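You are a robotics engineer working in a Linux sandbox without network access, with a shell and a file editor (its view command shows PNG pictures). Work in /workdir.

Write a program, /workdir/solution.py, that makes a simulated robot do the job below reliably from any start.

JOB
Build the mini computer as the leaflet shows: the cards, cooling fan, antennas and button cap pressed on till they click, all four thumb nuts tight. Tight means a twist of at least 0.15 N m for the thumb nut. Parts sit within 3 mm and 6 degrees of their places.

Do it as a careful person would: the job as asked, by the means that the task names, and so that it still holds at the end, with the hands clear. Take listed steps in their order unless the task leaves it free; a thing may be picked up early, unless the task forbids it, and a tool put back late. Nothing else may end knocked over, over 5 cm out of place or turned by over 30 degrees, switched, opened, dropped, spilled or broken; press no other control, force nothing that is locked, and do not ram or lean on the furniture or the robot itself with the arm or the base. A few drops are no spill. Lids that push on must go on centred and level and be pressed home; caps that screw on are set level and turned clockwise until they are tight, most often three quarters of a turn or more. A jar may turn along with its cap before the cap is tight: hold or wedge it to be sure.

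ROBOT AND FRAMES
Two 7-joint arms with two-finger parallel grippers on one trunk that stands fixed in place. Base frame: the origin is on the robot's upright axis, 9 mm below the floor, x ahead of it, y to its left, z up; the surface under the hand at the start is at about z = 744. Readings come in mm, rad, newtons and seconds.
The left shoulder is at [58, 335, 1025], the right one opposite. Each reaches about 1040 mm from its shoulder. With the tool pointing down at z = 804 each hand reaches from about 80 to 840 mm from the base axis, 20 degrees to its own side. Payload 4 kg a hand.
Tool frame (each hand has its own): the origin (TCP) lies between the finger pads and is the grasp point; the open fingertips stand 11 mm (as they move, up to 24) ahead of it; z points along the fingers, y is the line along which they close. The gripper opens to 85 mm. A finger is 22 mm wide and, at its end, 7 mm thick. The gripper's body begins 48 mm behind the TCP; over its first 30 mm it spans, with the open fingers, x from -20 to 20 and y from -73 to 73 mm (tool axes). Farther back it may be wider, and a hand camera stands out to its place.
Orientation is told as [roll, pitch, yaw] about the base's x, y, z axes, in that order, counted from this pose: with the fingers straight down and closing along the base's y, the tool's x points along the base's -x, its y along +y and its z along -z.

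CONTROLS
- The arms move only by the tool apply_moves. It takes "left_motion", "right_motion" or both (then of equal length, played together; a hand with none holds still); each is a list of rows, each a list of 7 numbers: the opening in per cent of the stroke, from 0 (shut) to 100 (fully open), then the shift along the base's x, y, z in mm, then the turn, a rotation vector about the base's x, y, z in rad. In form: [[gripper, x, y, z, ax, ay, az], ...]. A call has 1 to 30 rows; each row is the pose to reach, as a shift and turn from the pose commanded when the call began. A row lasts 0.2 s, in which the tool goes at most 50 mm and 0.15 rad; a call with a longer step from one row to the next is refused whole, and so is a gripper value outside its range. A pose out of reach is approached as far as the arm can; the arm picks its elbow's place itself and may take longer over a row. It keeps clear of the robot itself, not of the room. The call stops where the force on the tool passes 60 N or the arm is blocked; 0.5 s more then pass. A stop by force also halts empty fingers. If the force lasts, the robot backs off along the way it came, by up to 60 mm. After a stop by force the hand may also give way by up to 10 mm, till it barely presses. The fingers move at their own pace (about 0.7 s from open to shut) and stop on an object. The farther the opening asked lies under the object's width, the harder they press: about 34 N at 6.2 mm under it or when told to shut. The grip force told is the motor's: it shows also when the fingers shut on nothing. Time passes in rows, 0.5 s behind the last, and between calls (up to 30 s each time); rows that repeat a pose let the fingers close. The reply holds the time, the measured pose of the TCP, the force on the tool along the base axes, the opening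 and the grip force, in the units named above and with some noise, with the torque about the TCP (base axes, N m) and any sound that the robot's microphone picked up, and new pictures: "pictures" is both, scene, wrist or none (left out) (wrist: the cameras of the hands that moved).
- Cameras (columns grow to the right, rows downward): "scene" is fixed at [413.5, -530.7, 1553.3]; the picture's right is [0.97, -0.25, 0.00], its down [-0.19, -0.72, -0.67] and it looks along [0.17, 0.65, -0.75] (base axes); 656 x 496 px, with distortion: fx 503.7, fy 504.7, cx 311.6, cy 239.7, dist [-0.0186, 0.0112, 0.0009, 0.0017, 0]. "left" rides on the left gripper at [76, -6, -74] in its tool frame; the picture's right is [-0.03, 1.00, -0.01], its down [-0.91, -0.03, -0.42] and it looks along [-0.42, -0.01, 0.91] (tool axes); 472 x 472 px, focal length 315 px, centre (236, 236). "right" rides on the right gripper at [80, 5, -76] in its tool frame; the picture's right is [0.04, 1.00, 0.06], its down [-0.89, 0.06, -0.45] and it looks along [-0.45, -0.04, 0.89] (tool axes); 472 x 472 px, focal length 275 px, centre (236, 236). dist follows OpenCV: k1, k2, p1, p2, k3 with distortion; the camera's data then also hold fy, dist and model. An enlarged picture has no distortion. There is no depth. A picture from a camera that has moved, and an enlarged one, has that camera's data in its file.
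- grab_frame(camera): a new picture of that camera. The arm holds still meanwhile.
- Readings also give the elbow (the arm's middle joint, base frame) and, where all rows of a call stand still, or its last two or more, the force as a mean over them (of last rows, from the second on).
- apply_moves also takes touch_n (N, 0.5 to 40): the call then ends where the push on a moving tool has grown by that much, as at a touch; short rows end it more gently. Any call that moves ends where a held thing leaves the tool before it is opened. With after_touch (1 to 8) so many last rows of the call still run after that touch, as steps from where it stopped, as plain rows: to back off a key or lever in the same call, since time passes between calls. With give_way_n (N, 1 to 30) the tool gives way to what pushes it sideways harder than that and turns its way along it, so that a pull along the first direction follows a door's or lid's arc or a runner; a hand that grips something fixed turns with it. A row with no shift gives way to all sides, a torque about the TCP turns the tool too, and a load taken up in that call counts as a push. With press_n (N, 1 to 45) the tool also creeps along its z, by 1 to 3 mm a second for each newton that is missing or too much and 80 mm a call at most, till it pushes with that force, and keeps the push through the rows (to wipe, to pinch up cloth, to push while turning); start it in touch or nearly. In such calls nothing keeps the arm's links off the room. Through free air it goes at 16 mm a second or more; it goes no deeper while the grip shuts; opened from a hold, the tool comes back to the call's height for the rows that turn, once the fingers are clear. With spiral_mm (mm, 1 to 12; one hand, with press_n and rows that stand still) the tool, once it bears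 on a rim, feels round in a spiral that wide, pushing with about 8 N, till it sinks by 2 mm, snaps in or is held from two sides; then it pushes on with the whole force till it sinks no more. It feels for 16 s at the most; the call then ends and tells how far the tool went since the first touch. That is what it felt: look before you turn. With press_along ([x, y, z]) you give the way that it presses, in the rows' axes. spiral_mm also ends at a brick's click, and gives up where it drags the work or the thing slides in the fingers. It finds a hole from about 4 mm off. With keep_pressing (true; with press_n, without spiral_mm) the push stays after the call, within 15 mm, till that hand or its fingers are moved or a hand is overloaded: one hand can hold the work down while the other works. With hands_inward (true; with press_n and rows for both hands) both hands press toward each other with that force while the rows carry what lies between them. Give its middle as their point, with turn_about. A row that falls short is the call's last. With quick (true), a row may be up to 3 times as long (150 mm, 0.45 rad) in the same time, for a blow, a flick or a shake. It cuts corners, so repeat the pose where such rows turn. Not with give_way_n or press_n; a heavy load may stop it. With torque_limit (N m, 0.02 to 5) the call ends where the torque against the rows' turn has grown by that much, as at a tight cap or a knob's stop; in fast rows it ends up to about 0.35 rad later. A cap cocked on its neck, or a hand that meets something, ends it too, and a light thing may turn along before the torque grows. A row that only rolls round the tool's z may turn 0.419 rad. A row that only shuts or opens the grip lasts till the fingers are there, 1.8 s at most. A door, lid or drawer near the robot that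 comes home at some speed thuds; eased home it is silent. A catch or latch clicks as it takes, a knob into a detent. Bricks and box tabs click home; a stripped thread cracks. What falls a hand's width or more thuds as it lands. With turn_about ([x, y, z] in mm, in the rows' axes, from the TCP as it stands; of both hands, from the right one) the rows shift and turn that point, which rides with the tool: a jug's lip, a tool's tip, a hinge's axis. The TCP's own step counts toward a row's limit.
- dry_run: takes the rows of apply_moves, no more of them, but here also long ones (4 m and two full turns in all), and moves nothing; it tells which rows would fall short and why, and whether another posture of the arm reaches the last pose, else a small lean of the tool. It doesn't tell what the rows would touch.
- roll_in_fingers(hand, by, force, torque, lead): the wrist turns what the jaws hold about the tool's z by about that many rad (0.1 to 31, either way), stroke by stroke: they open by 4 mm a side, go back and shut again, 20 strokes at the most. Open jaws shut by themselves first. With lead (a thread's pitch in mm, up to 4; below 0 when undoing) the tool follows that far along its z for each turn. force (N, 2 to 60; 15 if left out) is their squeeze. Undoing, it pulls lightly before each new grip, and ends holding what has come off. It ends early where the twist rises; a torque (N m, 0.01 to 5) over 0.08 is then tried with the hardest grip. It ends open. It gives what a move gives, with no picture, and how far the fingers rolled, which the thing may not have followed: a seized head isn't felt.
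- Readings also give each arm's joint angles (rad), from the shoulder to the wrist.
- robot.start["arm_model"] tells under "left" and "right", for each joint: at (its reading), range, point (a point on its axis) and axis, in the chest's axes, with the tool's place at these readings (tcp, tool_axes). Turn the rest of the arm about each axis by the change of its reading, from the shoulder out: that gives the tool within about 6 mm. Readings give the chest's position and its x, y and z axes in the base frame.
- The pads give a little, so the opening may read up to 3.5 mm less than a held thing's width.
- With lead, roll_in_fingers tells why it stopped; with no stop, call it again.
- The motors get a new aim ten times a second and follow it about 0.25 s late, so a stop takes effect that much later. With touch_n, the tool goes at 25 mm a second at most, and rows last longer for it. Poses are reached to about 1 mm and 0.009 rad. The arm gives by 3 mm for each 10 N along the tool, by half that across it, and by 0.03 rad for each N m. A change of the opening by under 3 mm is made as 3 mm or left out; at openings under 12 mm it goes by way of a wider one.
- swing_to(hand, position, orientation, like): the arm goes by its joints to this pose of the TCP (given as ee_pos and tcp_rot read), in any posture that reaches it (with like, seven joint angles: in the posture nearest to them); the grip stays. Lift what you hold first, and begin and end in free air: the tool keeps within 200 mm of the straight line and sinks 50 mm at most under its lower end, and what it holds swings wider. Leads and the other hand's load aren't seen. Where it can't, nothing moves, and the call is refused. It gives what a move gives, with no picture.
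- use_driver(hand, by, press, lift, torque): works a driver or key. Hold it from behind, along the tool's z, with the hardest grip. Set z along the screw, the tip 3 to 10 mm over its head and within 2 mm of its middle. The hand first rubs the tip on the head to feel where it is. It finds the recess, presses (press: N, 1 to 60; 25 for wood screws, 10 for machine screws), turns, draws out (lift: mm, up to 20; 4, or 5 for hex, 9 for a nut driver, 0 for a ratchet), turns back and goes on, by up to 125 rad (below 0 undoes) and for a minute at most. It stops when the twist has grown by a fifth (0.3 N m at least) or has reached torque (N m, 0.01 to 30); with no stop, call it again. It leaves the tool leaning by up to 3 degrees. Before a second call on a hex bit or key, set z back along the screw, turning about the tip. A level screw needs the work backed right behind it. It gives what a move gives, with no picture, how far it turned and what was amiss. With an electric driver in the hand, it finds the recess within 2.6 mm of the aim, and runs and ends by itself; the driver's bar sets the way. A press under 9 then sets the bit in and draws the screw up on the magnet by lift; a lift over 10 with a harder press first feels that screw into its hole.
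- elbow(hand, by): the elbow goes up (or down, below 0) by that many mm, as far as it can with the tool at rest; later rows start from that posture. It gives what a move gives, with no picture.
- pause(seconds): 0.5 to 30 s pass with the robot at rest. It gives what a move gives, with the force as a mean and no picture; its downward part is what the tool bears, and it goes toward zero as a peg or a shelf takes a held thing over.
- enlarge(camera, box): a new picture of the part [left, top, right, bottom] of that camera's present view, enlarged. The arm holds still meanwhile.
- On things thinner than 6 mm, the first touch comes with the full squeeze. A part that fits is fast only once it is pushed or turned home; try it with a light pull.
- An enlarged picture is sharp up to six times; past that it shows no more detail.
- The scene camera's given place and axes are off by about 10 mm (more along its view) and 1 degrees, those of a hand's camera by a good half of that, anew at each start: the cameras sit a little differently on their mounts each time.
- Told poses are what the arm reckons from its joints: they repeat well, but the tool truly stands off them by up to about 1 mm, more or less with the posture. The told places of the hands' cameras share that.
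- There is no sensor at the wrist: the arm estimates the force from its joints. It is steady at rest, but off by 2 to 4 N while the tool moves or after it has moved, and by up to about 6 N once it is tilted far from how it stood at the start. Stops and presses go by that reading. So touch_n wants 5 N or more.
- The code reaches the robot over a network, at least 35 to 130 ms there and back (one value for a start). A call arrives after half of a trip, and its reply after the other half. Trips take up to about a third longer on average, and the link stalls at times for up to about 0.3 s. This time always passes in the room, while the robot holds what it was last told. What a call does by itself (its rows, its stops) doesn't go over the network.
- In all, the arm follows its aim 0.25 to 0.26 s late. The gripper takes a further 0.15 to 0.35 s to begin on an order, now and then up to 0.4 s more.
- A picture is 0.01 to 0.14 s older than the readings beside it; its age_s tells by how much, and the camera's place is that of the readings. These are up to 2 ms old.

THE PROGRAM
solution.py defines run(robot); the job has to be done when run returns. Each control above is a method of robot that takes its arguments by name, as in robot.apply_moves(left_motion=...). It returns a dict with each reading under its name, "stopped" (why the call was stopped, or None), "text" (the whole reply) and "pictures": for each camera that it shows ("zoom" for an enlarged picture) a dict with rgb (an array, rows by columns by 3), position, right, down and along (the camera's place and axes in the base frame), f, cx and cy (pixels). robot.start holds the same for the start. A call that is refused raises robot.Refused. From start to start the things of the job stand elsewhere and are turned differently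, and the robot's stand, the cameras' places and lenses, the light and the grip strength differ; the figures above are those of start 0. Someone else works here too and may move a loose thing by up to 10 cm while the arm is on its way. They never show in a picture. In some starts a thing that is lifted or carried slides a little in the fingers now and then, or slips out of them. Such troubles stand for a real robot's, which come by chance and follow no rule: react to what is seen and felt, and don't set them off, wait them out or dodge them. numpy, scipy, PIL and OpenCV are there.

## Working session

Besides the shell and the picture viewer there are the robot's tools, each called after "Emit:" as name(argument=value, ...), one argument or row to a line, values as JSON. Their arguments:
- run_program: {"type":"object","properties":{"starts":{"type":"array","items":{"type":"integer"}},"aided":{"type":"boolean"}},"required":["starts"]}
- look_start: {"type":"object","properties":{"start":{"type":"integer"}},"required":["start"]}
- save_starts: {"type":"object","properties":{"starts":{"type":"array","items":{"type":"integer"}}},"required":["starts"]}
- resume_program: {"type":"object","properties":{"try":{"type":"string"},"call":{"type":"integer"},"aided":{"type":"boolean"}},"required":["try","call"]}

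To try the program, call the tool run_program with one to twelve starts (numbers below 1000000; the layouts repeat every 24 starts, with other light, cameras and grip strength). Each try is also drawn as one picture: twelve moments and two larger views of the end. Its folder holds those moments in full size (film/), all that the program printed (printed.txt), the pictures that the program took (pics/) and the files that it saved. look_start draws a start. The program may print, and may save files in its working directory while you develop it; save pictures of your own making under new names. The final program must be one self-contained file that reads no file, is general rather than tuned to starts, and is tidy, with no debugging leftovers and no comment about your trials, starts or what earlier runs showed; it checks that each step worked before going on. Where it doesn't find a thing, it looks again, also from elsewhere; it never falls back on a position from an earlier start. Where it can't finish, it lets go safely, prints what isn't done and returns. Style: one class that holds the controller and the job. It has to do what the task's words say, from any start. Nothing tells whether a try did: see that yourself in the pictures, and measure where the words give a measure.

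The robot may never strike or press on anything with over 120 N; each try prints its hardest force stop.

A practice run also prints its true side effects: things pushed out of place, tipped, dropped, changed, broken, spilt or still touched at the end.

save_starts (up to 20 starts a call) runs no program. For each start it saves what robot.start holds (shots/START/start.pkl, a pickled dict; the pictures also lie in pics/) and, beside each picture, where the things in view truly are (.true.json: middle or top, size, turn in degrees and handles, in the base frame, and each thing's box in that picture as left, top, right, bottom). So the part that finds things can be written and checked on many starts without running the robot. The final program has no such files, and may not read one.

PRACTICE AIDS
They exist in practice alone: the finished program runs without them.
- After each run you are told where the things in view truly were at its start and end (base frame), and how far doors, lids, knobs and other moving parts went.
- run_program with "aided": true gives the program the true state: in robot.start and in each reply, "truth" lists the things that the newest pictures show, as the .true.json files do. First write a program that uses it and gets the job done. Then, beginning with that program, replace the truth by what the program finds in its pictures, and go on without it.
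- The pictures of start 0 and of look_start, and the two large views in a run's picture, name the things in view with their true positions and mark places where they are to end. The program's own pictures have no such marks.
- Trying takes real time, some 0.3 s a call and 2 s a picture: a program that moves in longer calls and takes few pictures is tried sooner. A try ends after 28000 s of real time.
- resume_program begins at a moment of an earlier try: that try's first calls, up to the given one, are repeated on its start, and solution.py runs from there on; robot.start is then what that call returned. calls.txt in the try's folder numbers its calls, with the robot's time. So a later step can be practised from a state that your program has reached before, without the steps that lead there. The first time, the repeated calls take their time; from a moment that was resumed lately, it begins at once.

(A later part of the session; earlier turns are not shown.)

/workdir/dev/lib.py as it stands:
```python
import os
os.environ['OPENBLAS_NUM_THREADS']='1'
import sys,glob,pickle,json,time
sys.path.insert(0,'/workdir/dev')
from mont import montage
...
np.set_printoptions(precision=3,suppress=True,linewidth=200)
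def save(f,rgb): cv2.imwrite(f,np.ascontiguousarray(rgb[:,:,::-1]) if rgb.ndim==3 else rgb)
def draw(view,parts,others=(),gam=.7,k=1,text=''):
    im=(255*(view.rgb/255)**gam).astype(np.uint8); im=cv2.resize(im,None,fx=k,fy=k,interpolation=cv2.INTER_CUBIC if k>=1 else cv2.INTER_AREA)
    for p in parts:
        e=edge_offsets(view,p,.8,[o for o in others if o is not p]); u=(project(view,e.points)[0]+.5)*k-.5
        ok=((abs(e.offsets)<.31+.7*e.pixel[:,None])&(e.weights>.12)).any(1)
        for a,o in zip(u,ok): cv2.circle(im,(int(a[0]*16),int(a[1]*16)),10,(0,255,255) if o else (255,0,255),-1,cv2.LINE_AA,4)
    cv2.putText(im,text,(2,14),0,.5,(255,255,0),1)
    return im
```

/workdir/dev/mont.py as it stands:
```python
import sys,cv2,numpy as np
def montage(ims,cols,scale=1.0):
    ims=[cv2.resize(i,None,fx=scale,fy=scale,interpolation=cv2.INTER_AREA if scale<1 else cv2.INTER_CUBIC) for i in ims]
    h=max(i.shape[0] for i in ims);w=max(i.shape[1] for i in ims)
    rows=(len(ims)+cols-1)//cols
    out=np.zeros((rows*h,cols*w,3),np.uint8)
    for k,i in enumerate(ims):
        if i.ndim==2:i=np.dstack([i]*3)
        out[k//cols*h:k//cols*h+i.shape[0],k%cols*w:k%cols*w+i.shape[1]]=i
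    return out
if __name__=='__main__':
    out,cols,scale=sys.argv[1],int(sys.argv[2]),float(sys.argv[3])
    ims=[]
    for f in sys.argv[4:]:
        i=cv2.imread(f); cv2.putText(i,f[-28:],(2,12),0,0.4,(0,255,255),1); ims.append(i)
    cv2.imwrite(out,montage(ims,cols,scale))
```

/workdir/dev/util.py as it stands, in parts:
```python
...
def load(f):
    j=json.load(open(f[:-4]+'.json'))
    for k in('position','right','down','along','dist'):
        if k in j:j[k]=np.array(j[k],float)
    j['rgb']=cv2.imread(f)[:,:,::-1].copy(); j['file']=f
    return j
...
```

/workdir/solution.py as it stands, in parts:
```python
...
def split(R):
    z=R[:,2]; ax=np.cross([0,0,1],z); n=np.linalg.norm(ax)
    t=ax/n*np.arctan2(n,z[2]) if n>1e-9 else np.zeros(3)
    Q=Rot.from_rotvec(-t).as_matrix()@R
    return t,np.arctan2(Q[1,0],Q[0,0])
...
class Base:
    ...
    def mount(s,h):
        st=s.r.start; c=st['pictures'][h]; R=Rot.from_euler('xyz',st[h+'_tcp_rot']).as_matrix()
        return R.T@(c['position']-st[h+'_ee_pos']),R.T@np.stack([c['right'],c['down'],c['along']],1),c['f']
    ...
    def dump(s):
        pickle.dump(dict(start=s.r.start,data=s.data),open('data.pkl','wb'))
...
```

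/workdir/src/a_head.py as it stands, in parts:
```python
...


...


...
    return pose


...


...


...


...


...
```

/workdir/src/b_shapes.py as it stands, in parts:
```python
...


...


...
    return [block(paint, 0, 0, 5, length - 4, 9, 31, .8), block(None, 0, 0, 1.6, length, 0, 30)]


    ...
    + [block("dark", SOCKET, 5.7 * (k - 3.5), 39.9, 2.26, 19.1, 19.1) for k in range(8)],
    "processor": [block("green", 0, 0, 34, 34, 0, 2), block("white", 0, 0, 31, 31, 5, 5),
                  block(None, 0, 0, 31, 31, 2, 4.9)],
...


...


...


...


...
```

View /workdir/view/a.png

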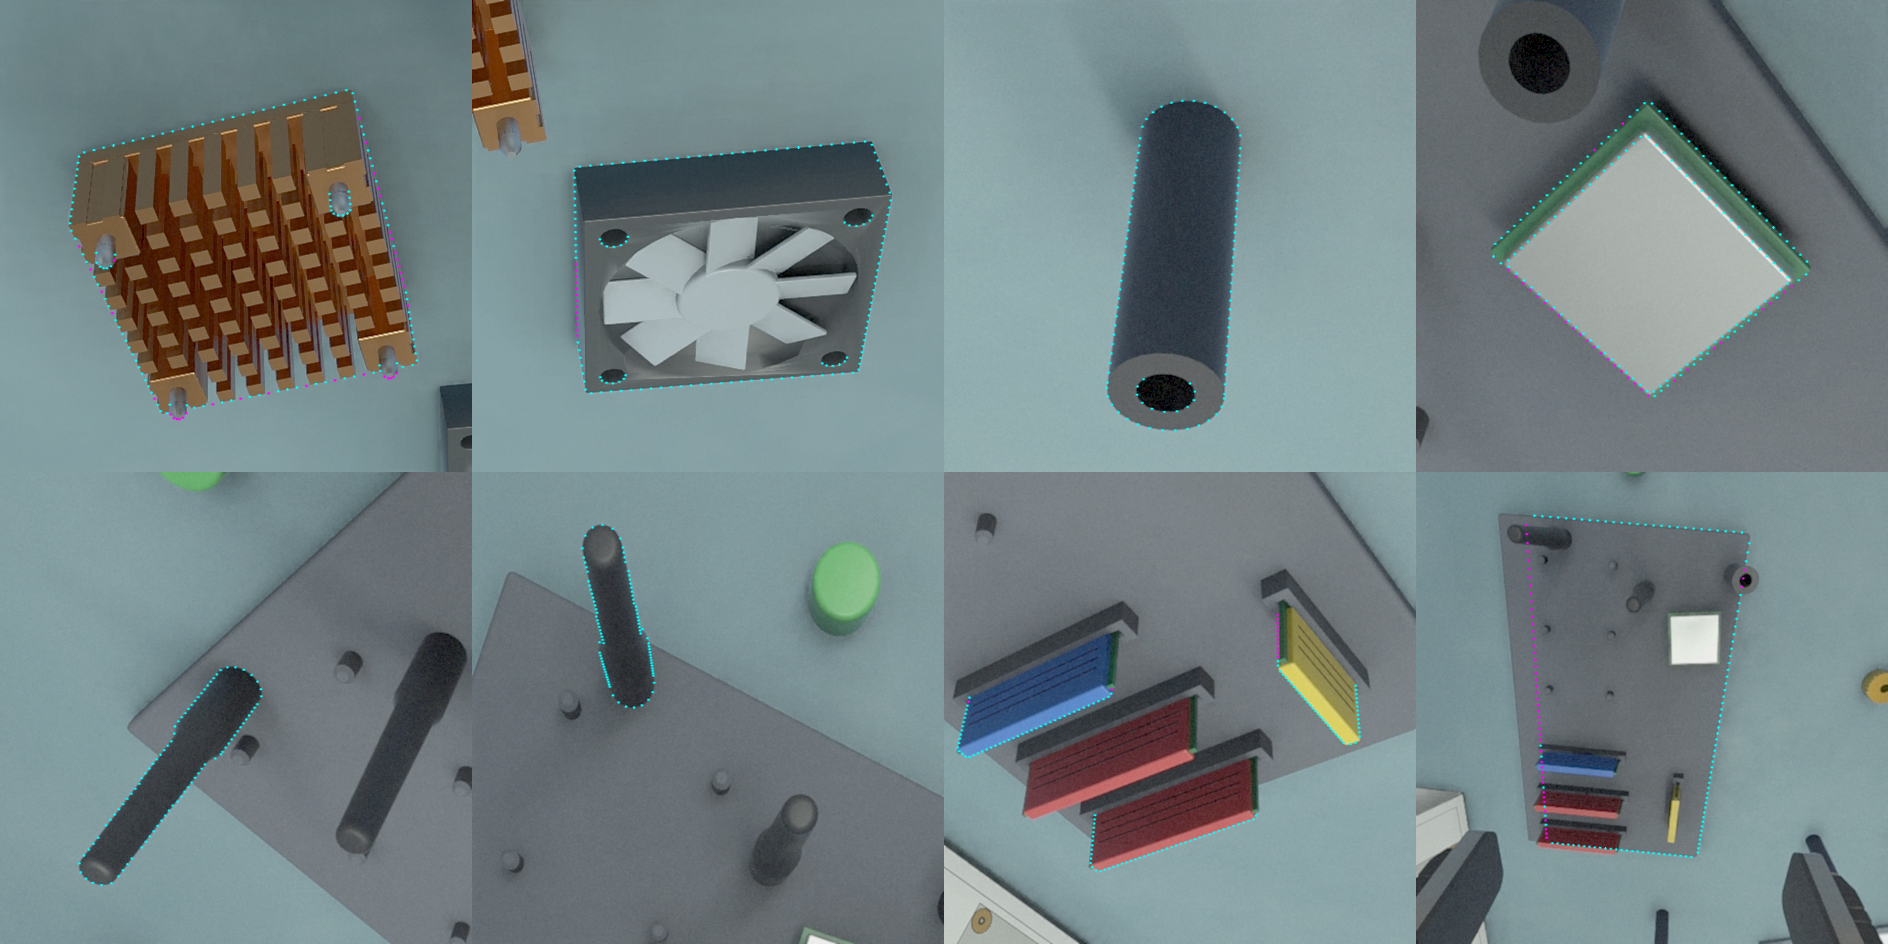

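```bash
cd /workdir; python3 - <<'E'
s=open('src/b_shapes.py').read()
a=s.index('    "processor"');b=s.index('def rim')
s=s[:a]+'''    "processor": [block("green", 0, 0, 34, 34, 0, 2), block(None, 0, 0, 30, 30, 2, 4.9),
                  block("white", 0, 0, 30, 30, 5, 5)],
    "memory stick": card("red", 68),
    "storage card": card("blue", 60),
    "network card": card("yellow", 44),
    "heat sink": [block("yellow", 0, 0, 50, 50, 0, 20)] + [rod(None, 20 * i, 20 * j, 3.4, 20, 26) for i, j in SIGNS],
    "cooling fan": [block("dark", 0, 0, 49.8, 49.8, 0, 12)]
    + [rod("dark", 20 * i, 20 * j, 4.65, 12.1, 12.1) for i, j in SIGNS],
    "spacer": [rod("dark", 0, 0, 14, 0, 46), rod("dark", 0, 0, 7, 46.1, 46.1)],
    "thumb nut": [rod("yellow", 0, 0, 22.15, 0, 11.9), rod("dark", 0, 0, 6.6, 12, 12)],
    "antenna": [rod("dark", 0, 0, 12.1, 0, 27, 0.4), rod("dark", 0, 0, 9, 32, 50, form="shaft"),
                rod("dark", 0, 0, 8.3, 50, 68, form="shaft"), rod("dark", 0, 0, 7.65, 68, 80.3, 2.2)],
    "button cap": [rod("green", 0, 0, 17.9, 0, 11.8, 0.6)],
    "tray": [block("dark", 0, 0, 260, 154, 0, 8, 1)],
}


'''+s[b:]
s=s.replace("block(paint, 0, 0, 5, length - 4, 9, 31, .8)","block(paint, 0, 0, 4.8, length - 4.1, 9, 31.2, 0.4)")
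open('src/b_shapes.py','w').write(s)
E
cat > src/d_arm.py <<'E'

# ---------------------------------------------------------------- the arms' reach and outline

HANDS = {"left": 1, "right": -1}
UPPER_ARM, FOREARM, WRIST_TO_TCP = 420.8, 314.4, 309.5
STRETCH = 731  # the farthest that a wrist is sent from its shoulder
WIDE_OPEN = 85


def tool_pose(position, yaw, lean=(0, 0, 0)):
    """A tool that points down, turned by yaw and then tipped by the level rotation vector lean."""
    return frame(position, turn(lean) @ turn(yaw * Z) @ FINGERS_DOWN)


def yaw_and_lean(tool):
    axis = np.cross(-Z, tool[:3, 2])
    lean = unit(axis) * np.arctan2(norm(axis), -tool[2, 2])
    return heading(turn(-lean) @ -tool[:3, 0]), lean


def posture(shoulder, tool):
    """How an arm with its elbow up stands at a tool pose: its stretch, the wrist's bend, swing and roll."""
    wrist = at(tool, -WRIST_TO_TCP * Z)
    stretch = norm(wrist - shoulder)
    ahead = (wrist - shoulder) / stretch
    side = unit(np.cross(Z, ahead))
    run = min((stretch ** 2 + UPPER_ARM ** 2 - FOREARM ** 2) / (2 * stretch), UPPER_ARM)
    elbow = shoulder + run * ahead + np.sqrt(UPPER_ARM ** 2 - run ** 2) * np.cross(ahead, side)
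    forearm = unit(wrist - elbow)
    hinge = np.cross(forearm, tool[:3, 2])
    hinge = unit(hinge * np.sign(hinge @ side) + 0.02 * side)
    return Record(wrist=wrist, elbow=elbow, stretch=stretch, azimuth=heading(ahead),
                  bend=np.arccos(np.clip(forearm @ tool[:3, 2], -1, 1)), swing=np.arccos(min(hinge @ side, 1)),
                  roll=np.arctan2(-hinge @ tool[:3, 0], -hinge @ tool[:3, 1]))


def pulled_in(shoulder, tool, stretch=STRETCH):
    """The pose, shifted level toward the shoulder as far as it has to be for the arm to reach it."""
    arm = at(tool, -WRIST_TO_TCP * Z) - shoulder
    excess = norm(arm[:2]) - np.sqrt(max(stretch ** 2 - arm[2] ** 2, 0))
    return moved(tool, -max(excess, 0) * unit(arm * (1, 1, 0)))


def hand_balls(opening):
    """Balls (x, y, z, radius) in the tool frame that fill the fingers, the gripper, its cameras and the wrist."""
    tip, side = tip_ahead(opening), opening / 2
    finger = [(x, side + 3.7, tip - z, 4) for x in (-7.5, -2.5, 2.5, 7.5) for z in (3.8, 9, 15, 21, 27, 33)]
    finger += [(x, side + 9, tip - z, 5) for x in (-3, 3) for z in (11, 19, 27, 35)]
    finger += [(x, side + y, tip - z, 9) for x in (-7, 7) for y, z in ((6, 44), (16, 45), (25, 51))]
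    finger += [(x, (1 - t) * (side + 24) + t * (54 + side / 10), tip - 52 - t * (30 + side / 2), 11)
               for x in (-9, 9) for t in (0.33, 0.67, 1)]
    finger += [(x, side / 2 + 9, tip - z, 12) for x in (-9, 9) for z in (54, 68)]
    finger += [(0, 18, -68, 21), (0, 22, -92, 22), (62, 28, -153, 25)]
    body = [(80, 0, -94, 25), (52, 0, -112, 14), (-42, 0, -96, 22), (-42, 0, -114, 22), (62, 0, -153, 25)]
    body += [(0, 0, z, 46) for z in (-125, -160, -200, -240, -280, -315)]
    finger = np.array(finger)
    return np.r_[finger, finger * (1, -1, 1, 1), body]


def part_balls(part):
    """Balls in the base frame that mark the outline of a part."""
    points = [centre + half * corner for centre, half in zip(part.shape.centres, part.shape.halves)
              for corner in product(*(np.linspace(-1, 1, 1 + int(np.ceil(h / 6))) for h in half))]
    points = np.array(points)
    if part.shape.rounds.all():
        points[:, :2] = unit(points[:, :2]) * abs(points[:, :2]).max(1, keepdims=True)
    return np.c_[spot(part, points), np.zeros(len(points))]


def placed_balls(pose, balls):
    return np.c_[at(pose, balls[:, :3]), balls[:, 3]]


def distances(part, points):
    """Signed distances of points from a part's surface."""
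    offset = abs(at(inv(part.pose), points)[:, None] / part.scale - part.shape.centres)
    beyond = offset - part.shape.halves
    rounds = part.shape.rounds
    beyond[:, rounds, 0] = norm(offset[:, rounds, :2], axis=2) - part.shape.halves[rounds, 0]
    beyond[:, rounds, 1] = -1e3
    return (norm(np.maximum(beyond, 0), axis=2) + np.minimum(beyond.max(2), 0)).min(1) * part.scale


def clearance(balls, things, enough=40.0):
    least = enough
    for other in things:
        near = norm(balls[:, :3] - middle(other), axis=1) - balls[:, 3] < radius(other) + least
        if near.any():
            least = min(least, (distances(other, balls[near, :3]) - balls[near, 3]).min())
    return least

E
cat > src/e_control.py <<'E'

# ---------------------------------------------------------------- the controller and the job

class ComputerBuilder:
    """Holds the robot, what is known of the table, and the steps of the leaflet.

    A step that goes wrong raises RuntimeError; the job then tidies up and tries that step again."""

    def __init__(self, robot):
        self.robot = robot
        self.reading = robot.start
        self.shoulder, self.mount, self.focal = {}, {}, {}
        for hand in HANDS:
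            picture = robot.start["pictures"][hand]
            self.shoulder[hand] = np.add(robot.start["chest position"], robot.start["arm_model"][hand]["point"][1])
            self.mount[hand] = inv(self.tool(hand)) @ self.told_place(picture)
            self.focal[hand] = picture["f"]
        self.side = robot.start["pictures"]["left"]["rgb"].shape[0]
        self.correction = {hand: np.eye(4) for hand in HANDS}  # from the told camera frame to the true one
        self.opening = {hand: WIDE_OPEN for hand in HANDS}
        self.held = {hand: None for hand in HANDS}
        self.things = []
        self.table_z, self.scale = 736.0, 0.97
        self.clicks = 0

    # ------------------------------------------------------------ moving

    def call(self, control, **arguments):
        try:
            reply = getattr(self.robot, control)(**arguments)
        except self.robot.Refused as refusal:
            raise RuntimeError(f"{control} was refused: {refusal}") from refusal
        if "left_ee_pos" in reply:
            self.reading = reply
        self.trace(control, arguments, reply)  #DEV
        return reply

    def tool(self, hand):
        axes = Rotation.from_euler("xyz", self.reading[hand + "_tcp_rot"]).as_matrix()
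        return frame(self.reading[hand + "_ee_pos"], axes @ FINGERS_DOWN)

    def width(self, hand):
        return self.reading[hand + "_grip_width"]

    def way(self, hand, goals, pace=45.0, turn_pace=0.13):
        """Poses that lead from the tool through the goals, turning the way round that the wrist allows."""
        here, poses = self.tool(hand), []
        yaw, lean = yaw_and_lean(here)
        about = posture(self.shoulder[hand], here).azimuth + PI - HANDS[hand] * self.reading[hand + "_joint angles"][6]
        yaw = about + wrap(yaw - about)
        for goal in goals:
            goal_yaw, goal_lean = yaw_and_lean(goal)
            stand = posture(self.shoulder[hand], goal)
            about = yaw if norm(goal - here) < 60 and abs(wrap(goal_yaw - yaw)) < 0.3 else stand.azimuth + PI - stand.roll
            goal_yaw = about + wrap(goal_yaw - about)
            count = int(np.ceil(max(norm(goal[:3, 3] - here[:3, 3]) / pace, 0.5,
                                    np.hypot(goal_yaw - yaw, 1.3 * norm(goal_lean - lean)) / turn_pace)))
            for t in np.arange(1, count + 1) / count:
                pose = tool_pose(here[:3, 3] + t * (goal - here)[:3, 3], yaw + t * (goal_yaw - yaw),
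                                 lean + t * (goal_lean - lean))
                poses.append(pulled_in(self.shoulder[hand], pose, STRETCH + 3))
            here, yaw, lean = goal, goal_yaw, goal_lean
        return poses

    def follow(self, hand, poses, **options):
        """Runs through the poses.  Returns why the robot stopped early, or None."""
        origin = self.tool(hand)
        for first in range(0, len(poses), 22):
            rows = [[float(np.clip(self.opening[hand] / WIDE_OPEN * 100, 0, 100)),
                     *(pose - origin)[:3, 3].tolist(), *turn_of(pose @ inv(origin)).tolist()]
                    for pose in poses[first:first + 22]]
            stopped = self.call("apply_moves", **{hand + "_motion": rows}, **options)["stopped"]
            if stopped:
                return stopped
            origin = poses[first + len(rows) - 1]
        return None

    def move(self, hand, *goals, pace=45.0):
        stopped = self.follow(hand, self.way(hand, goals, pace))
        if stopped:
            raise RuntimeError(stopped)

    def grip(self, hand, opening):
        if abs(opening - self.opening[hand]) > 0.5:
            self.opening[hand] = opening
            self.follow(hand, [self.tool(hand)] * 2)

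    # ------------------------------------------------------------ taking pictures

    @staticmethod
    def told_place(picture):
        axes = np.column_stack([picture["right"], picture["down"], picture["along"]])
        return frame(picture["position"], Rotation.from_matrix(axes).as_matrix())

    def picture(self, hand, point=None, half=0.0):
        """A picture from a hand's camera; with a point, enlarged to show `half` mm on each side of it."""
        box = None
        if point is not None:
            local = at(inv(self.tool(hand) @ self.mount[hand] @ self.correction[hand]), point)
            span = int(max(self.side / 12, half * self.focal[hand] / max(local[2], 1)))
            if span < 0.48 * self.side:
                centre = np.clip(self.side / 2 + self.focal[hand] * local[:2] / local[2], span, self.side - span)
                box = [int(c) + s for s in (-span, span) for c in centre]
        picture = (self.call("enlarge", camera=hand, box=box)["pictures"]["zoom"] if box
                   else self.call("grab_frame", camera=hand)["pictures"][hand])
        told = self.told_place(picture)
        tool = told @ inv(self.mount[hand])
        view = Record(hand=hand, rgb=np.ascontiguousarray(picture["rgb"], np.uint8), f=picture["f"],
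                      centre=np.array([picture["cx"], picture["cy"]]), told=told, pose=told @ self.correction[hand],
                      tool=tool, fingers=[fingers(tool, self.width(hand))], cache={})
        self.keep(view)  #DEV
        return view

    def aimed(self, hand, point, eye, yaw):
        """The tool pose at which the camera looks at a point from the eye, or from as near to it as the arm gets."""
        camera, shoulder = self.mount[hand] @ self.correction[hand], self.shoulder[hand]
        level = tool_pose(eye, heading(point - shoulder) + PI + yaw)
        sight = level[:3, :3] @ camera[:3, :3] @ unit(np.array([0, -0.15, 1]))
        for _ in range(12):
            axis = np.cross(sight, unit(point - eye))
            tool = moved(level, twist=unit(axis) * np.arctan2(norm(axis), sight @ unit(point - eye)))
            tool[:3, 3] = eye - tool[:3, :3] @ camera[:3, 3]
            tool = pulled_in(shoulder, tool, 690)
            eye = at(tool, camera[:3, 3])
        return tool

    def park(self, hand):
        return tool_pose((290, 400 * HANDS[hand], 1010), PI)

    def overview(self):
        """Pictures of the whole table from high up."""
        views = []
        self.move("right", self.park("right"))
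        for hand, side in HANDS.items():
            for eye, point in (((470, 110), (470, 90)), ((690, 100), (790, 80)), ((690, 330), (770, 390)),
                               ((470, 370), (480, 440))):
                self.move(hand, self.aimed(hand, np.array([point[0], side * point[1], self.table_z]),
                                           np.array([eye[0], side * eye[1], self.table_z + 430]), 0))
                views.append(self.picture(hand))
            self.move(hand, self.park(hand))
        return views

E
cat > src/y_dev.py <<'E'
    def trace(self, control, arguments, reply):  #DEV
        self.calls = getattr(self, "calls", 0) + 1  #DEV
        extra = [l for l in reply["text"].split("\n") if not l.startswith(("t:", "left_", "right_", "chest", "taken", "left joints", "right joints")) and "times; it" not in l]  #DEV
        hand = "left" if "left_motion" in arguments or arguments.get("hand") == "left" or arguments.get("camera") == "left" else "right"  #DEV
        if control == "pause": hand = getattr(self, "last_hand", hand)  #DEV
        self.last_hand = hand  #DEV
        r = self.reading  #DEV
        with open("trace.txt", "a") as f:  #DEV
            print(self.calls, control, hand, {k: (len(v) if "motion" in k else v) for k, v in arguments.items()}, "t", r["t"], r[hand + "_ee_pos"], r[hand + "_tcp_rot"], "F", r[hand + "_force"], "T", r[hand + "_torque"], "w", r[hand + "_grip_width"], r[hand + "_finger_force"], "q", r[hand + "_joint angles"], r[hand + "_elbow"], extra or "", file=f)  #DEV
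        if extra: self.log(control, " | ".join(extra))  #DEV
    def log(self, *words):  #DEV
        with open("log.txt", "a") as f, np.printoptions(precision=2, suppress=True, linewidth=200):  #DEV
            print(f"[{getattr(self, 'calls', 0)} v{getattr(self, 'nview', 0) - 1}]", *(round(float(w), 2) if isinstance(w, (float, np.floating)) else w for w in words), file=f)  #DEV
    def keep(self, view):  #DEV
        import pickle  #DEV
        view.number = getattr(self, "nview", 0); self.nview = view.number + 1  #DEV
        with open("views.pkl", "ab") as f:  #DEV
            pickle.dump({**vars(view), "cache": {}, "rgb": cv2.imencode(".png", view.rgb)[1], "call": self.calls, "width": self.width(view.hand), "things": [(t.kind, t.pose, t.scale) for t in self.things]}, f)  #DEV
E
cat > dev/build.sh <<'E'
#!/bin/bash
# build.sh main.py [final]
cd /workdir
if [ "$2" = final ]; then cat src/[a-x]_*.py $1 | grep -v '#DEV' > solution.py; else cat src/[a-y]_*.py $1 > solution.py; fi
python3 -c "import ast;ast.parse(open('/workdir/solution.py').read())"; wc -l solution.py
E
chmod +x dev/build.sh; cat > dev/m_survey.py <<'E'

def run(robot):
    b=ComputerBuilder(robot); b.overview()
E
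cat >> dev/lib.py <<'E'
def views_of(run):
    out=[]
    with open(f'/workdir/runs/{run}/views.pkl','rb') as f:
        while True:
            try: d=pickle.load(f)
            except EOFError: return out
            d['rgb']=cv2.imdecode(d['rgb'],1); out.append(Record(**d))
def truth_of(s):
    T={}
    for c in ['scene','left','right']:
        for t in json.load(open(f'/workdir/shots/{s}/pics/000_{c}.true.json'))['things']: T[(t['name'],tuple(t['centre']))]=t
    return list(T.values())
E
dev/build.sh dev/m_survey.py; cd dev; python3 - <<'E'
from dims import *
seen=set()
for v in V:
    if v.pid in seen or v.pid%3: continue
    seen.add(v.pid); sh=np.array([60,335*HANDS[v.hand],1025]); p=posture(sh,v.tool); y,l=yaw_and_lean(v.tool)
    print(v.hand,round(p.stretch),np.array([p.roll*HANDS[v.hand],v.q[6],p.bend,v.q[5],p.swing,v.q[4],wrap(p.azimuth+PI-p.roll-y)]).round(2))
E
```

```text
647 solution.pyTraceback (most recent call last):
  File "<stdin>", line 1, in <module>
  File "/workdir/dev/dims.py", line 1, in <module>
    from lib import *
  File "/workdir/dev/lib.py", line 6, in <module>
    for _f in sorted(glob.glob('/workdir/src/[a-y]_*.py')): exec(compile(open(_f).read(),_f,'exec'))
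                                                                 ~~~~~~~^^^^^^^^^^^^^^^^^^^^^^^^^^^
  File "/workdir/src/y_dev.py", line 1
    def trace(self, control, arguments, reply):  #DEV
IndentationError: unexpected indent
```

```bash
cd /workdir && ls -la . src dev && cat src/a_head.py src/b_shapes.py
```

```text
.:
total 68
drwxr-xr-x  9 agent agent  4096 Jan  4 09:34 .
drwxr-xr-x 22 root  root   4096 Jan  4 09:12 ..
drwxr-xr-x  2 agent agent  4096 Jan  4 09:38 dev
drwxr-xr-x  2 agent agent  4096 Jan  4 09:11 pics
drwxr-xr-x 17 agent agent  4096 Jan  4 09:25 runs
drwxr-xr-x 32 agent agent  4096 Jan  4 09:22 shots
-rw-r--r--  1 agent agent 32286 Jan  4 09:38 solution.py
drwxr-xr-x  2 agent agent  4096 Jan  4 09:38 src
drwxr-xr-x  3 agent agent  4096 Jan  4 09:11 start0
drwxr-xr-x  2 agent agent  4096 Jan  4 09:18 view

dev:
total 48
drwxr-xr-x 2 agent agent 4096 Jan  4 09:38 .
drwxr-xr-x 9 agent agent 4096 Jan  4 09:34 ..
-rw-r--r-- 1 agent agent 2681 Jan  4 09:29 ba0.py
-rw-r--r-- 1 agent agent 3338 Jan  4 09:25 base.py
-rwxr-xr-x 1 agent agent  266 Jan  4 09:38 build.sh
-rw-r--r-- 1 agent agent 5482 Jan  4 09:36 dims.py
-rw-r--r-- 1 agent agent 1452 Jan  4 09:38 lib.py
-rw-r--r-- 1 agent agent   60 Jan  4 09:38 m_survey.py
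-rw-r--r-- 1 agent agent  751 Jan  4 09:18 mont.py
-rw-r--r-- 1 agent agent 1299 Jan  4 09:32 ortho0.py
-rw-r--r-- 1 agent agent  590 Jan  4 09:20 util.py

src:
total 52
drwxr-xr-x 2 agent agent 4096 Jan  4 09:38 .
drwxr-xr-x 9 agent agent 4096 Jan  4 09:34 ..
-rw-r--r-- 1 agent agent 1830 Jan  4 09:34 a_head.py
-rw-r--r-- 1 agent agent 7558 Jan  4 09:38 b_shapes.py
-rw-r--r-- 1 agent agent 9492 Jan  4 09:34 c_vision.py
-rw-r--r-- 1 agent agent 4337 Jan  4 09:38 d_arm.py
-rw-r--r-- 1 agent agent 7232 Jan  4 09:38 e_control.py
-rw-r--r-- 1 agent agent 1777 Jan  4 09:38 y_dev.py
"""Builds the mini computer of the leaflet with two arms.

Each part has a small solid model.  The hand cameras are calibrated on the base
plate, the parts are found by fitting their models' outlines to the pictures, and
every part is measured again in the fingers, over its seat, before it goes in.
Lengths are in mm, angles in rad; poses are 4 x 4 matrices in the base frame.
"""
from itertools import product
from types import SimpleNamespace as Record

import cv2
import numpy as np
from scipy.spatial.transform import Rotation

# ---------------------------------------------------------------- geometry

X, Y, Z = np.eye(3)
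PI = np.pi
FINGERS_DOWN = np.diag([-1.0, 1.0, -1.0])
SIGNS = [(1, 1), (-1, 1), (-1, -1), (1, -1)]
inv, norm = np.linalg.inv, np.linalg.norm


def turn(vector):
    return Rotation.from_rotvec(vector).as_matrix()


def turn_of(matrix):
    return Rotation.from_matrix(matrix[:3, :3]).as_rotvec()


def frame(position=(0, 0, 0), axes=np.eye(3)):
    pose = np.eye(4)
    pose[:3, :3], pose[:3, 3] = axes, position
    return pose


def at(pose, points):
    return np.asarray(points) @ pose[:3, :3].T + pose[:3, 3]


def moved(pose, shift=(0, 0, 0), twist=(0, 0, 0), about=None):
    """The pose turned about a point (its own origin if none is given), then shifted."""
    about = pose[:3, 3] if about is None else about
    axes = turn(twist)
    return frame(about - axes @ about + shift, axes) @ pose


def unit(vectors):
    return vectors / (norm(vectors, axis=-1, keepdims=True) + 1e-12)


def dot(a, b):
    return (a * b).sum(-1)


def wrap(angle, period=2 * PI):
    return (angle + period / 2) % period - period / 2


def heading(vector):
    return np.arctan2(vector[1], vector[0])


def steps(half, step):
    count = int(half / step + 1e-6)
    return step * np.arange(-count, count + 1)


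# ---------------------------------------------------------------- models of the things

# A paint is the mix of log(red, green, blue) that is larger inside an outline than outside.
PAINTS = {"white": (1, 0, 0), "dark": (-.3, -.4, -.3), "red": (1, -1, 0), "blue": (0, -1, 1),
          "yellow": (.8, .2, -1), "green": (-.25, 1, -.75), "cloth": (-1.5, .5, 1), "steel": (.5, .3, .2)}
MIXES = np.array(list(PAINTS.values()), np.float32)
STEEL = list(PAINTS).index("steel")  # mirrors the room, so it may be lighter or darker


def block(paint, x, y, length, width, z0, z1, fillet=0.0, form="box"):
    """One piece of a model.  Without height it is a marking; without paint it is only an obstacle."""
    return Record(paint=paint, centre=np.array([x, y, (z0 + z1) / 2]), fillet=fillet, form=form,
                  half=np.array([length, width, z1 - z0]) / 2)


def rod(paint, x, y, diameter, z0, z1, fillet=0.0, form="rod"):
    return block(paint, x, y, diameter, diameter, z0, z1, fillet, form)


POSTS = [(74 * i, 59 * j) for i, j in SIGNS]
STUDS = [(-35, 56), (35, 56)]
STEM = (40, -30)
SOCKET = -12


def card(paint, length):
    return [block(paint, 0, 0, 4.8, length - 4.1, 9, 31.2, 0.4), block(None, 0, 0, 1.6, length, 0, 30)]


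MODELS = {
    "base plate": [block("white", 0, 0, 172, 142, 0, 12.5, 3.5)]
    + [piece for x, y in POSTS for piece in (
        rod(None, x, y, 11, 12, 17), rod("steel", x, y, 5.7, 17, 79, form="shaft"), rod("steel", x, y, 3.9, 81.2, 81.2))],
    "main board": [block(None, 0, 0, 164, 134, 0, 1.8), block("green", 0, 0, 164, 134, 1.8, 1.8),
                   block("red", 37, 0, 8.3, 76, 1.8, 8.4), block("red", 61, 0, 8.3, 76, 1.8, 8.4),
                   block("blue", -64, 0, 8.3, 68, 1.8, 8.4), block("yellow", SOCKET, -51, 52, 8.3, 1.8, 8.4),
                   block("dark", SOCKET, 0, 41, 41, 1.8, 5.3), block("steel", SOCKET, 56, 51.5, 21.5, 1.8, 20)]
    + [rod("green", x, y, 7.4, 1.8, 1.8, form="hole") for x, y in POSTS]
    + [block(None, 39, y, 23.5, 5.5, 1.8, 10) for y in (-56, 56)]
    + [block("dark", SOCKET + 27.2 * i, 21 * j, 3.4, 6, 1.8, 13.2) for i, j in SIGNS]
    + [block("dark", SOCKET + 21 * i, 27.2 * j, 6, 3.4, 1.8, 13.2) for i, j in SIGNS],
    "top plate": [block(None, 0, 0, 172, 142, 0, 3), block("white", 0, 0, 172, 142, 3, 3),
                  block(None, SOCKET, 0, 50, 54, 3, 19), rod("dark", *STEM, 5.7, 3, 9.1)]
    + [rod("white", x, y, 7.2, 3, 3, form="hole") for x, y in POSTS]
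    + [rod("yellow", x, y, 5.6, 3, 11) for x, y in STUDS]
    + [block("dark", SOCKET, 5.7 * (k - 3.5), 39.9, 2.26, 19.1, 19.1) for k in range(8)],
    "processor": [block("green", 0, 0, 34, 34, 0, 2), block(None, 0, 0, 30, 30, 2, 4.9),
                  block("white", 0, 0, 30, 30, 5, 5)],
    "memory stick": card("red", 68),
    "storage card": card("blue", 60),
    "network card": card("yellow", 44),
    "heat sink": [block("yellow", 0, 0, 50, 50, 0, 20)] + [rod(None, 20 * i, 20 * j, 3.4, 20, 26) for i, j in SIGNS],
    "cooling fan": [block("dark", 0, 0, 49.8, 49.8, 0, 12)]
    + [rod("dark", 20 * i, 20 * j, 4.65, 12.1, 12.1) for i, j in SIGNS],
    "spacer": [rod("dark", 0, 0, 14, 0, 46), rod("dark", 0, 0, 7, 46.1, 46.1)],
    "thumb nut": [rod("yellow", 0, 0, 22.15, 0, 11.9), rod("dark", 0, 0, 6.6, 12, 12)],
    "antenna": [rod("dark", 0, 0, 12.1, 0, 27, 0.4), rod("dark", 0, 0, 9, 32, 50, form="shaft"),
                rod("dark", 0, 0, 8.3, 50, 68, form="shaft"), rod("dark", 0, 0, 7.65, 68, 80.3, 2.2)],
    "button cap": [rod("green", 0, 0, 17.9, 0, 11.8, 0.6)],
    "tray": [block("dark", 0, 0, 260, 154, 0, 8, 1)],
}


def rim(piece, step):
    """Points round a piece's level outline, inside its fillet, with their outward normals."""
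    hx, hy = piece.half[:2] - piece.fillet
    if piece.form != "box":
        angles = np.linspace(0, 2 * PI, max(12, int(2 * PI * hx / step)), endpoint=False)
        out = np.c_[np.cos(angles), np.sin(angles), 0 * angles]
        return zip(hx * out, -out if piece.form == "hole" else out)
    return [(sign * depth * out + t * along, sign * out)
            for out, along, depth, span in ((X, Y, hx, hy), (Y, X, hy, hx)) for sign in (1, -1)
            for t in spread(span, step)]


def spread(half, step):
    count = max(1, round(2 * half / step))
    return half * ((2 * np.arange(count) + 1) / count - 1)


def build(pieces):
    """Samples a model's edges: place, direction, the two faces that meet there, fillet, paint, piece."""
    solids = [p for p in pieces if p.half[2] > 0]
    low = np.min([p.centre - p.half for p in pieces], 0)
    high = np.max([p.centre + p.half for p in pieces], 0)
    step = 0.8 + norm(high - low) / 70
    rows = []
    for piece in (p for p in pieces if p.paint):
        hx, hy, hz = piece.half - piece.fillet
        edges = []
        if piece.half[2] == 0:
            edges += [(p, np.cross(Z, out), Z, out, 1) for p, out in rim(piece, step)]
        elif piece.form != "shaft":
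            no_foot = piece.paint in ("white", "steel") or piece.centre[2] - piece.half[2] > 3.5
            edges += [(p + hz * up, np.cross(Z, out), up, out, 0)
                      for up in ([Z] if no_foot else [Z, -Z]) for p, out in rim(piece, step)]
        if piece.half[2] > 1.6 and piece.form == "box":
            edges += [((i * hx, j * hy, z), Z, i * X, j * Y, 0) for i, j in SIGNS for z in spread(hz, step)]
        elif piece.half[2] > 1.6:
            edges += [(z * Z, sign * Z, 0 * Z, 0 * Z, 2) for sign in (1, -1) for z in spread(hz, step)]
        owner = next((k for k, solid in enumerate(solids) if solid is piece), -1)
        rows += [(*(piece.centre + p), *along, *a, *b, sort, piece.half[0] if sort == 2 else piece.fillet,
                  list(PAINTS).index(piece.paint), owner,
                  [q is piece for q in pieces].index(True))  #DEV
                 for p, along, a, b, sort in edges]
    return Record(edges=np.array(rows), low=low, high=high, **solids_of(solids))


def solids_of(pieces):
    return dict(centres=np.array([p.centre for p in pieces]).reshape(-1, 3),
                halves=np.array([p.half for p in pieces]).reshape(-1, 3),
                rounds=np.array([p.form != "box" for p in pieces], bool))


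SHAPES = {kind: build(pieces) for kind, pieces in MODELS.items()}


def thing(kind, pose, scale):
    return Record(kind=kind, shape=SHAPES[kind], pose=pose, scale=scale)


def posed(part, pose):
    return Record(**{**vars(part), "pose": pose})


def spot(part, point):
    """Where a point of a part's model is in the base frame."""
    return at(part.pose, np.asarray(point, float) * part.scale)


def middle(part):
    return spot(part, (part.shape.low + part.shape.high) / 2)


def radius(part):
    return part.scale * norm(part.shape.high - part.shape.low) / 2


def tip_ahead(opening):
    """How far the fingertips stand ahead of the TCP."""
    return 24.4 - 0.00236 * (opening - 10) ** 2


def fingers(tool, opening):
    """The two fingers as a thing that hides what is behind it."""
    tip, side = tip_ahead(opening), opening / 2
    pieces = [piece for sign in (1, -1) for piece in (
        block(None, 0, sign * (side + 4), 23.5, 8.6, tip - 38, tip + .7),
        block(None, 0, sign * (side + 11), 17, 8, tip - 42, tip - 5),
        block(None, 0, sign * (side + 16), 32, 39, tip - 58, tip - 37),
        block(None, 0, sign * 40, 42, 80, -100, tip - 50))]
    shape = Record(low=np.array([-21, -80, -100]), high=np.array([21, 80, 25]), **solids_of(pieces))
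    return Record(kind="fingers", shape=shape, pose=tool, scale=1.0)
```

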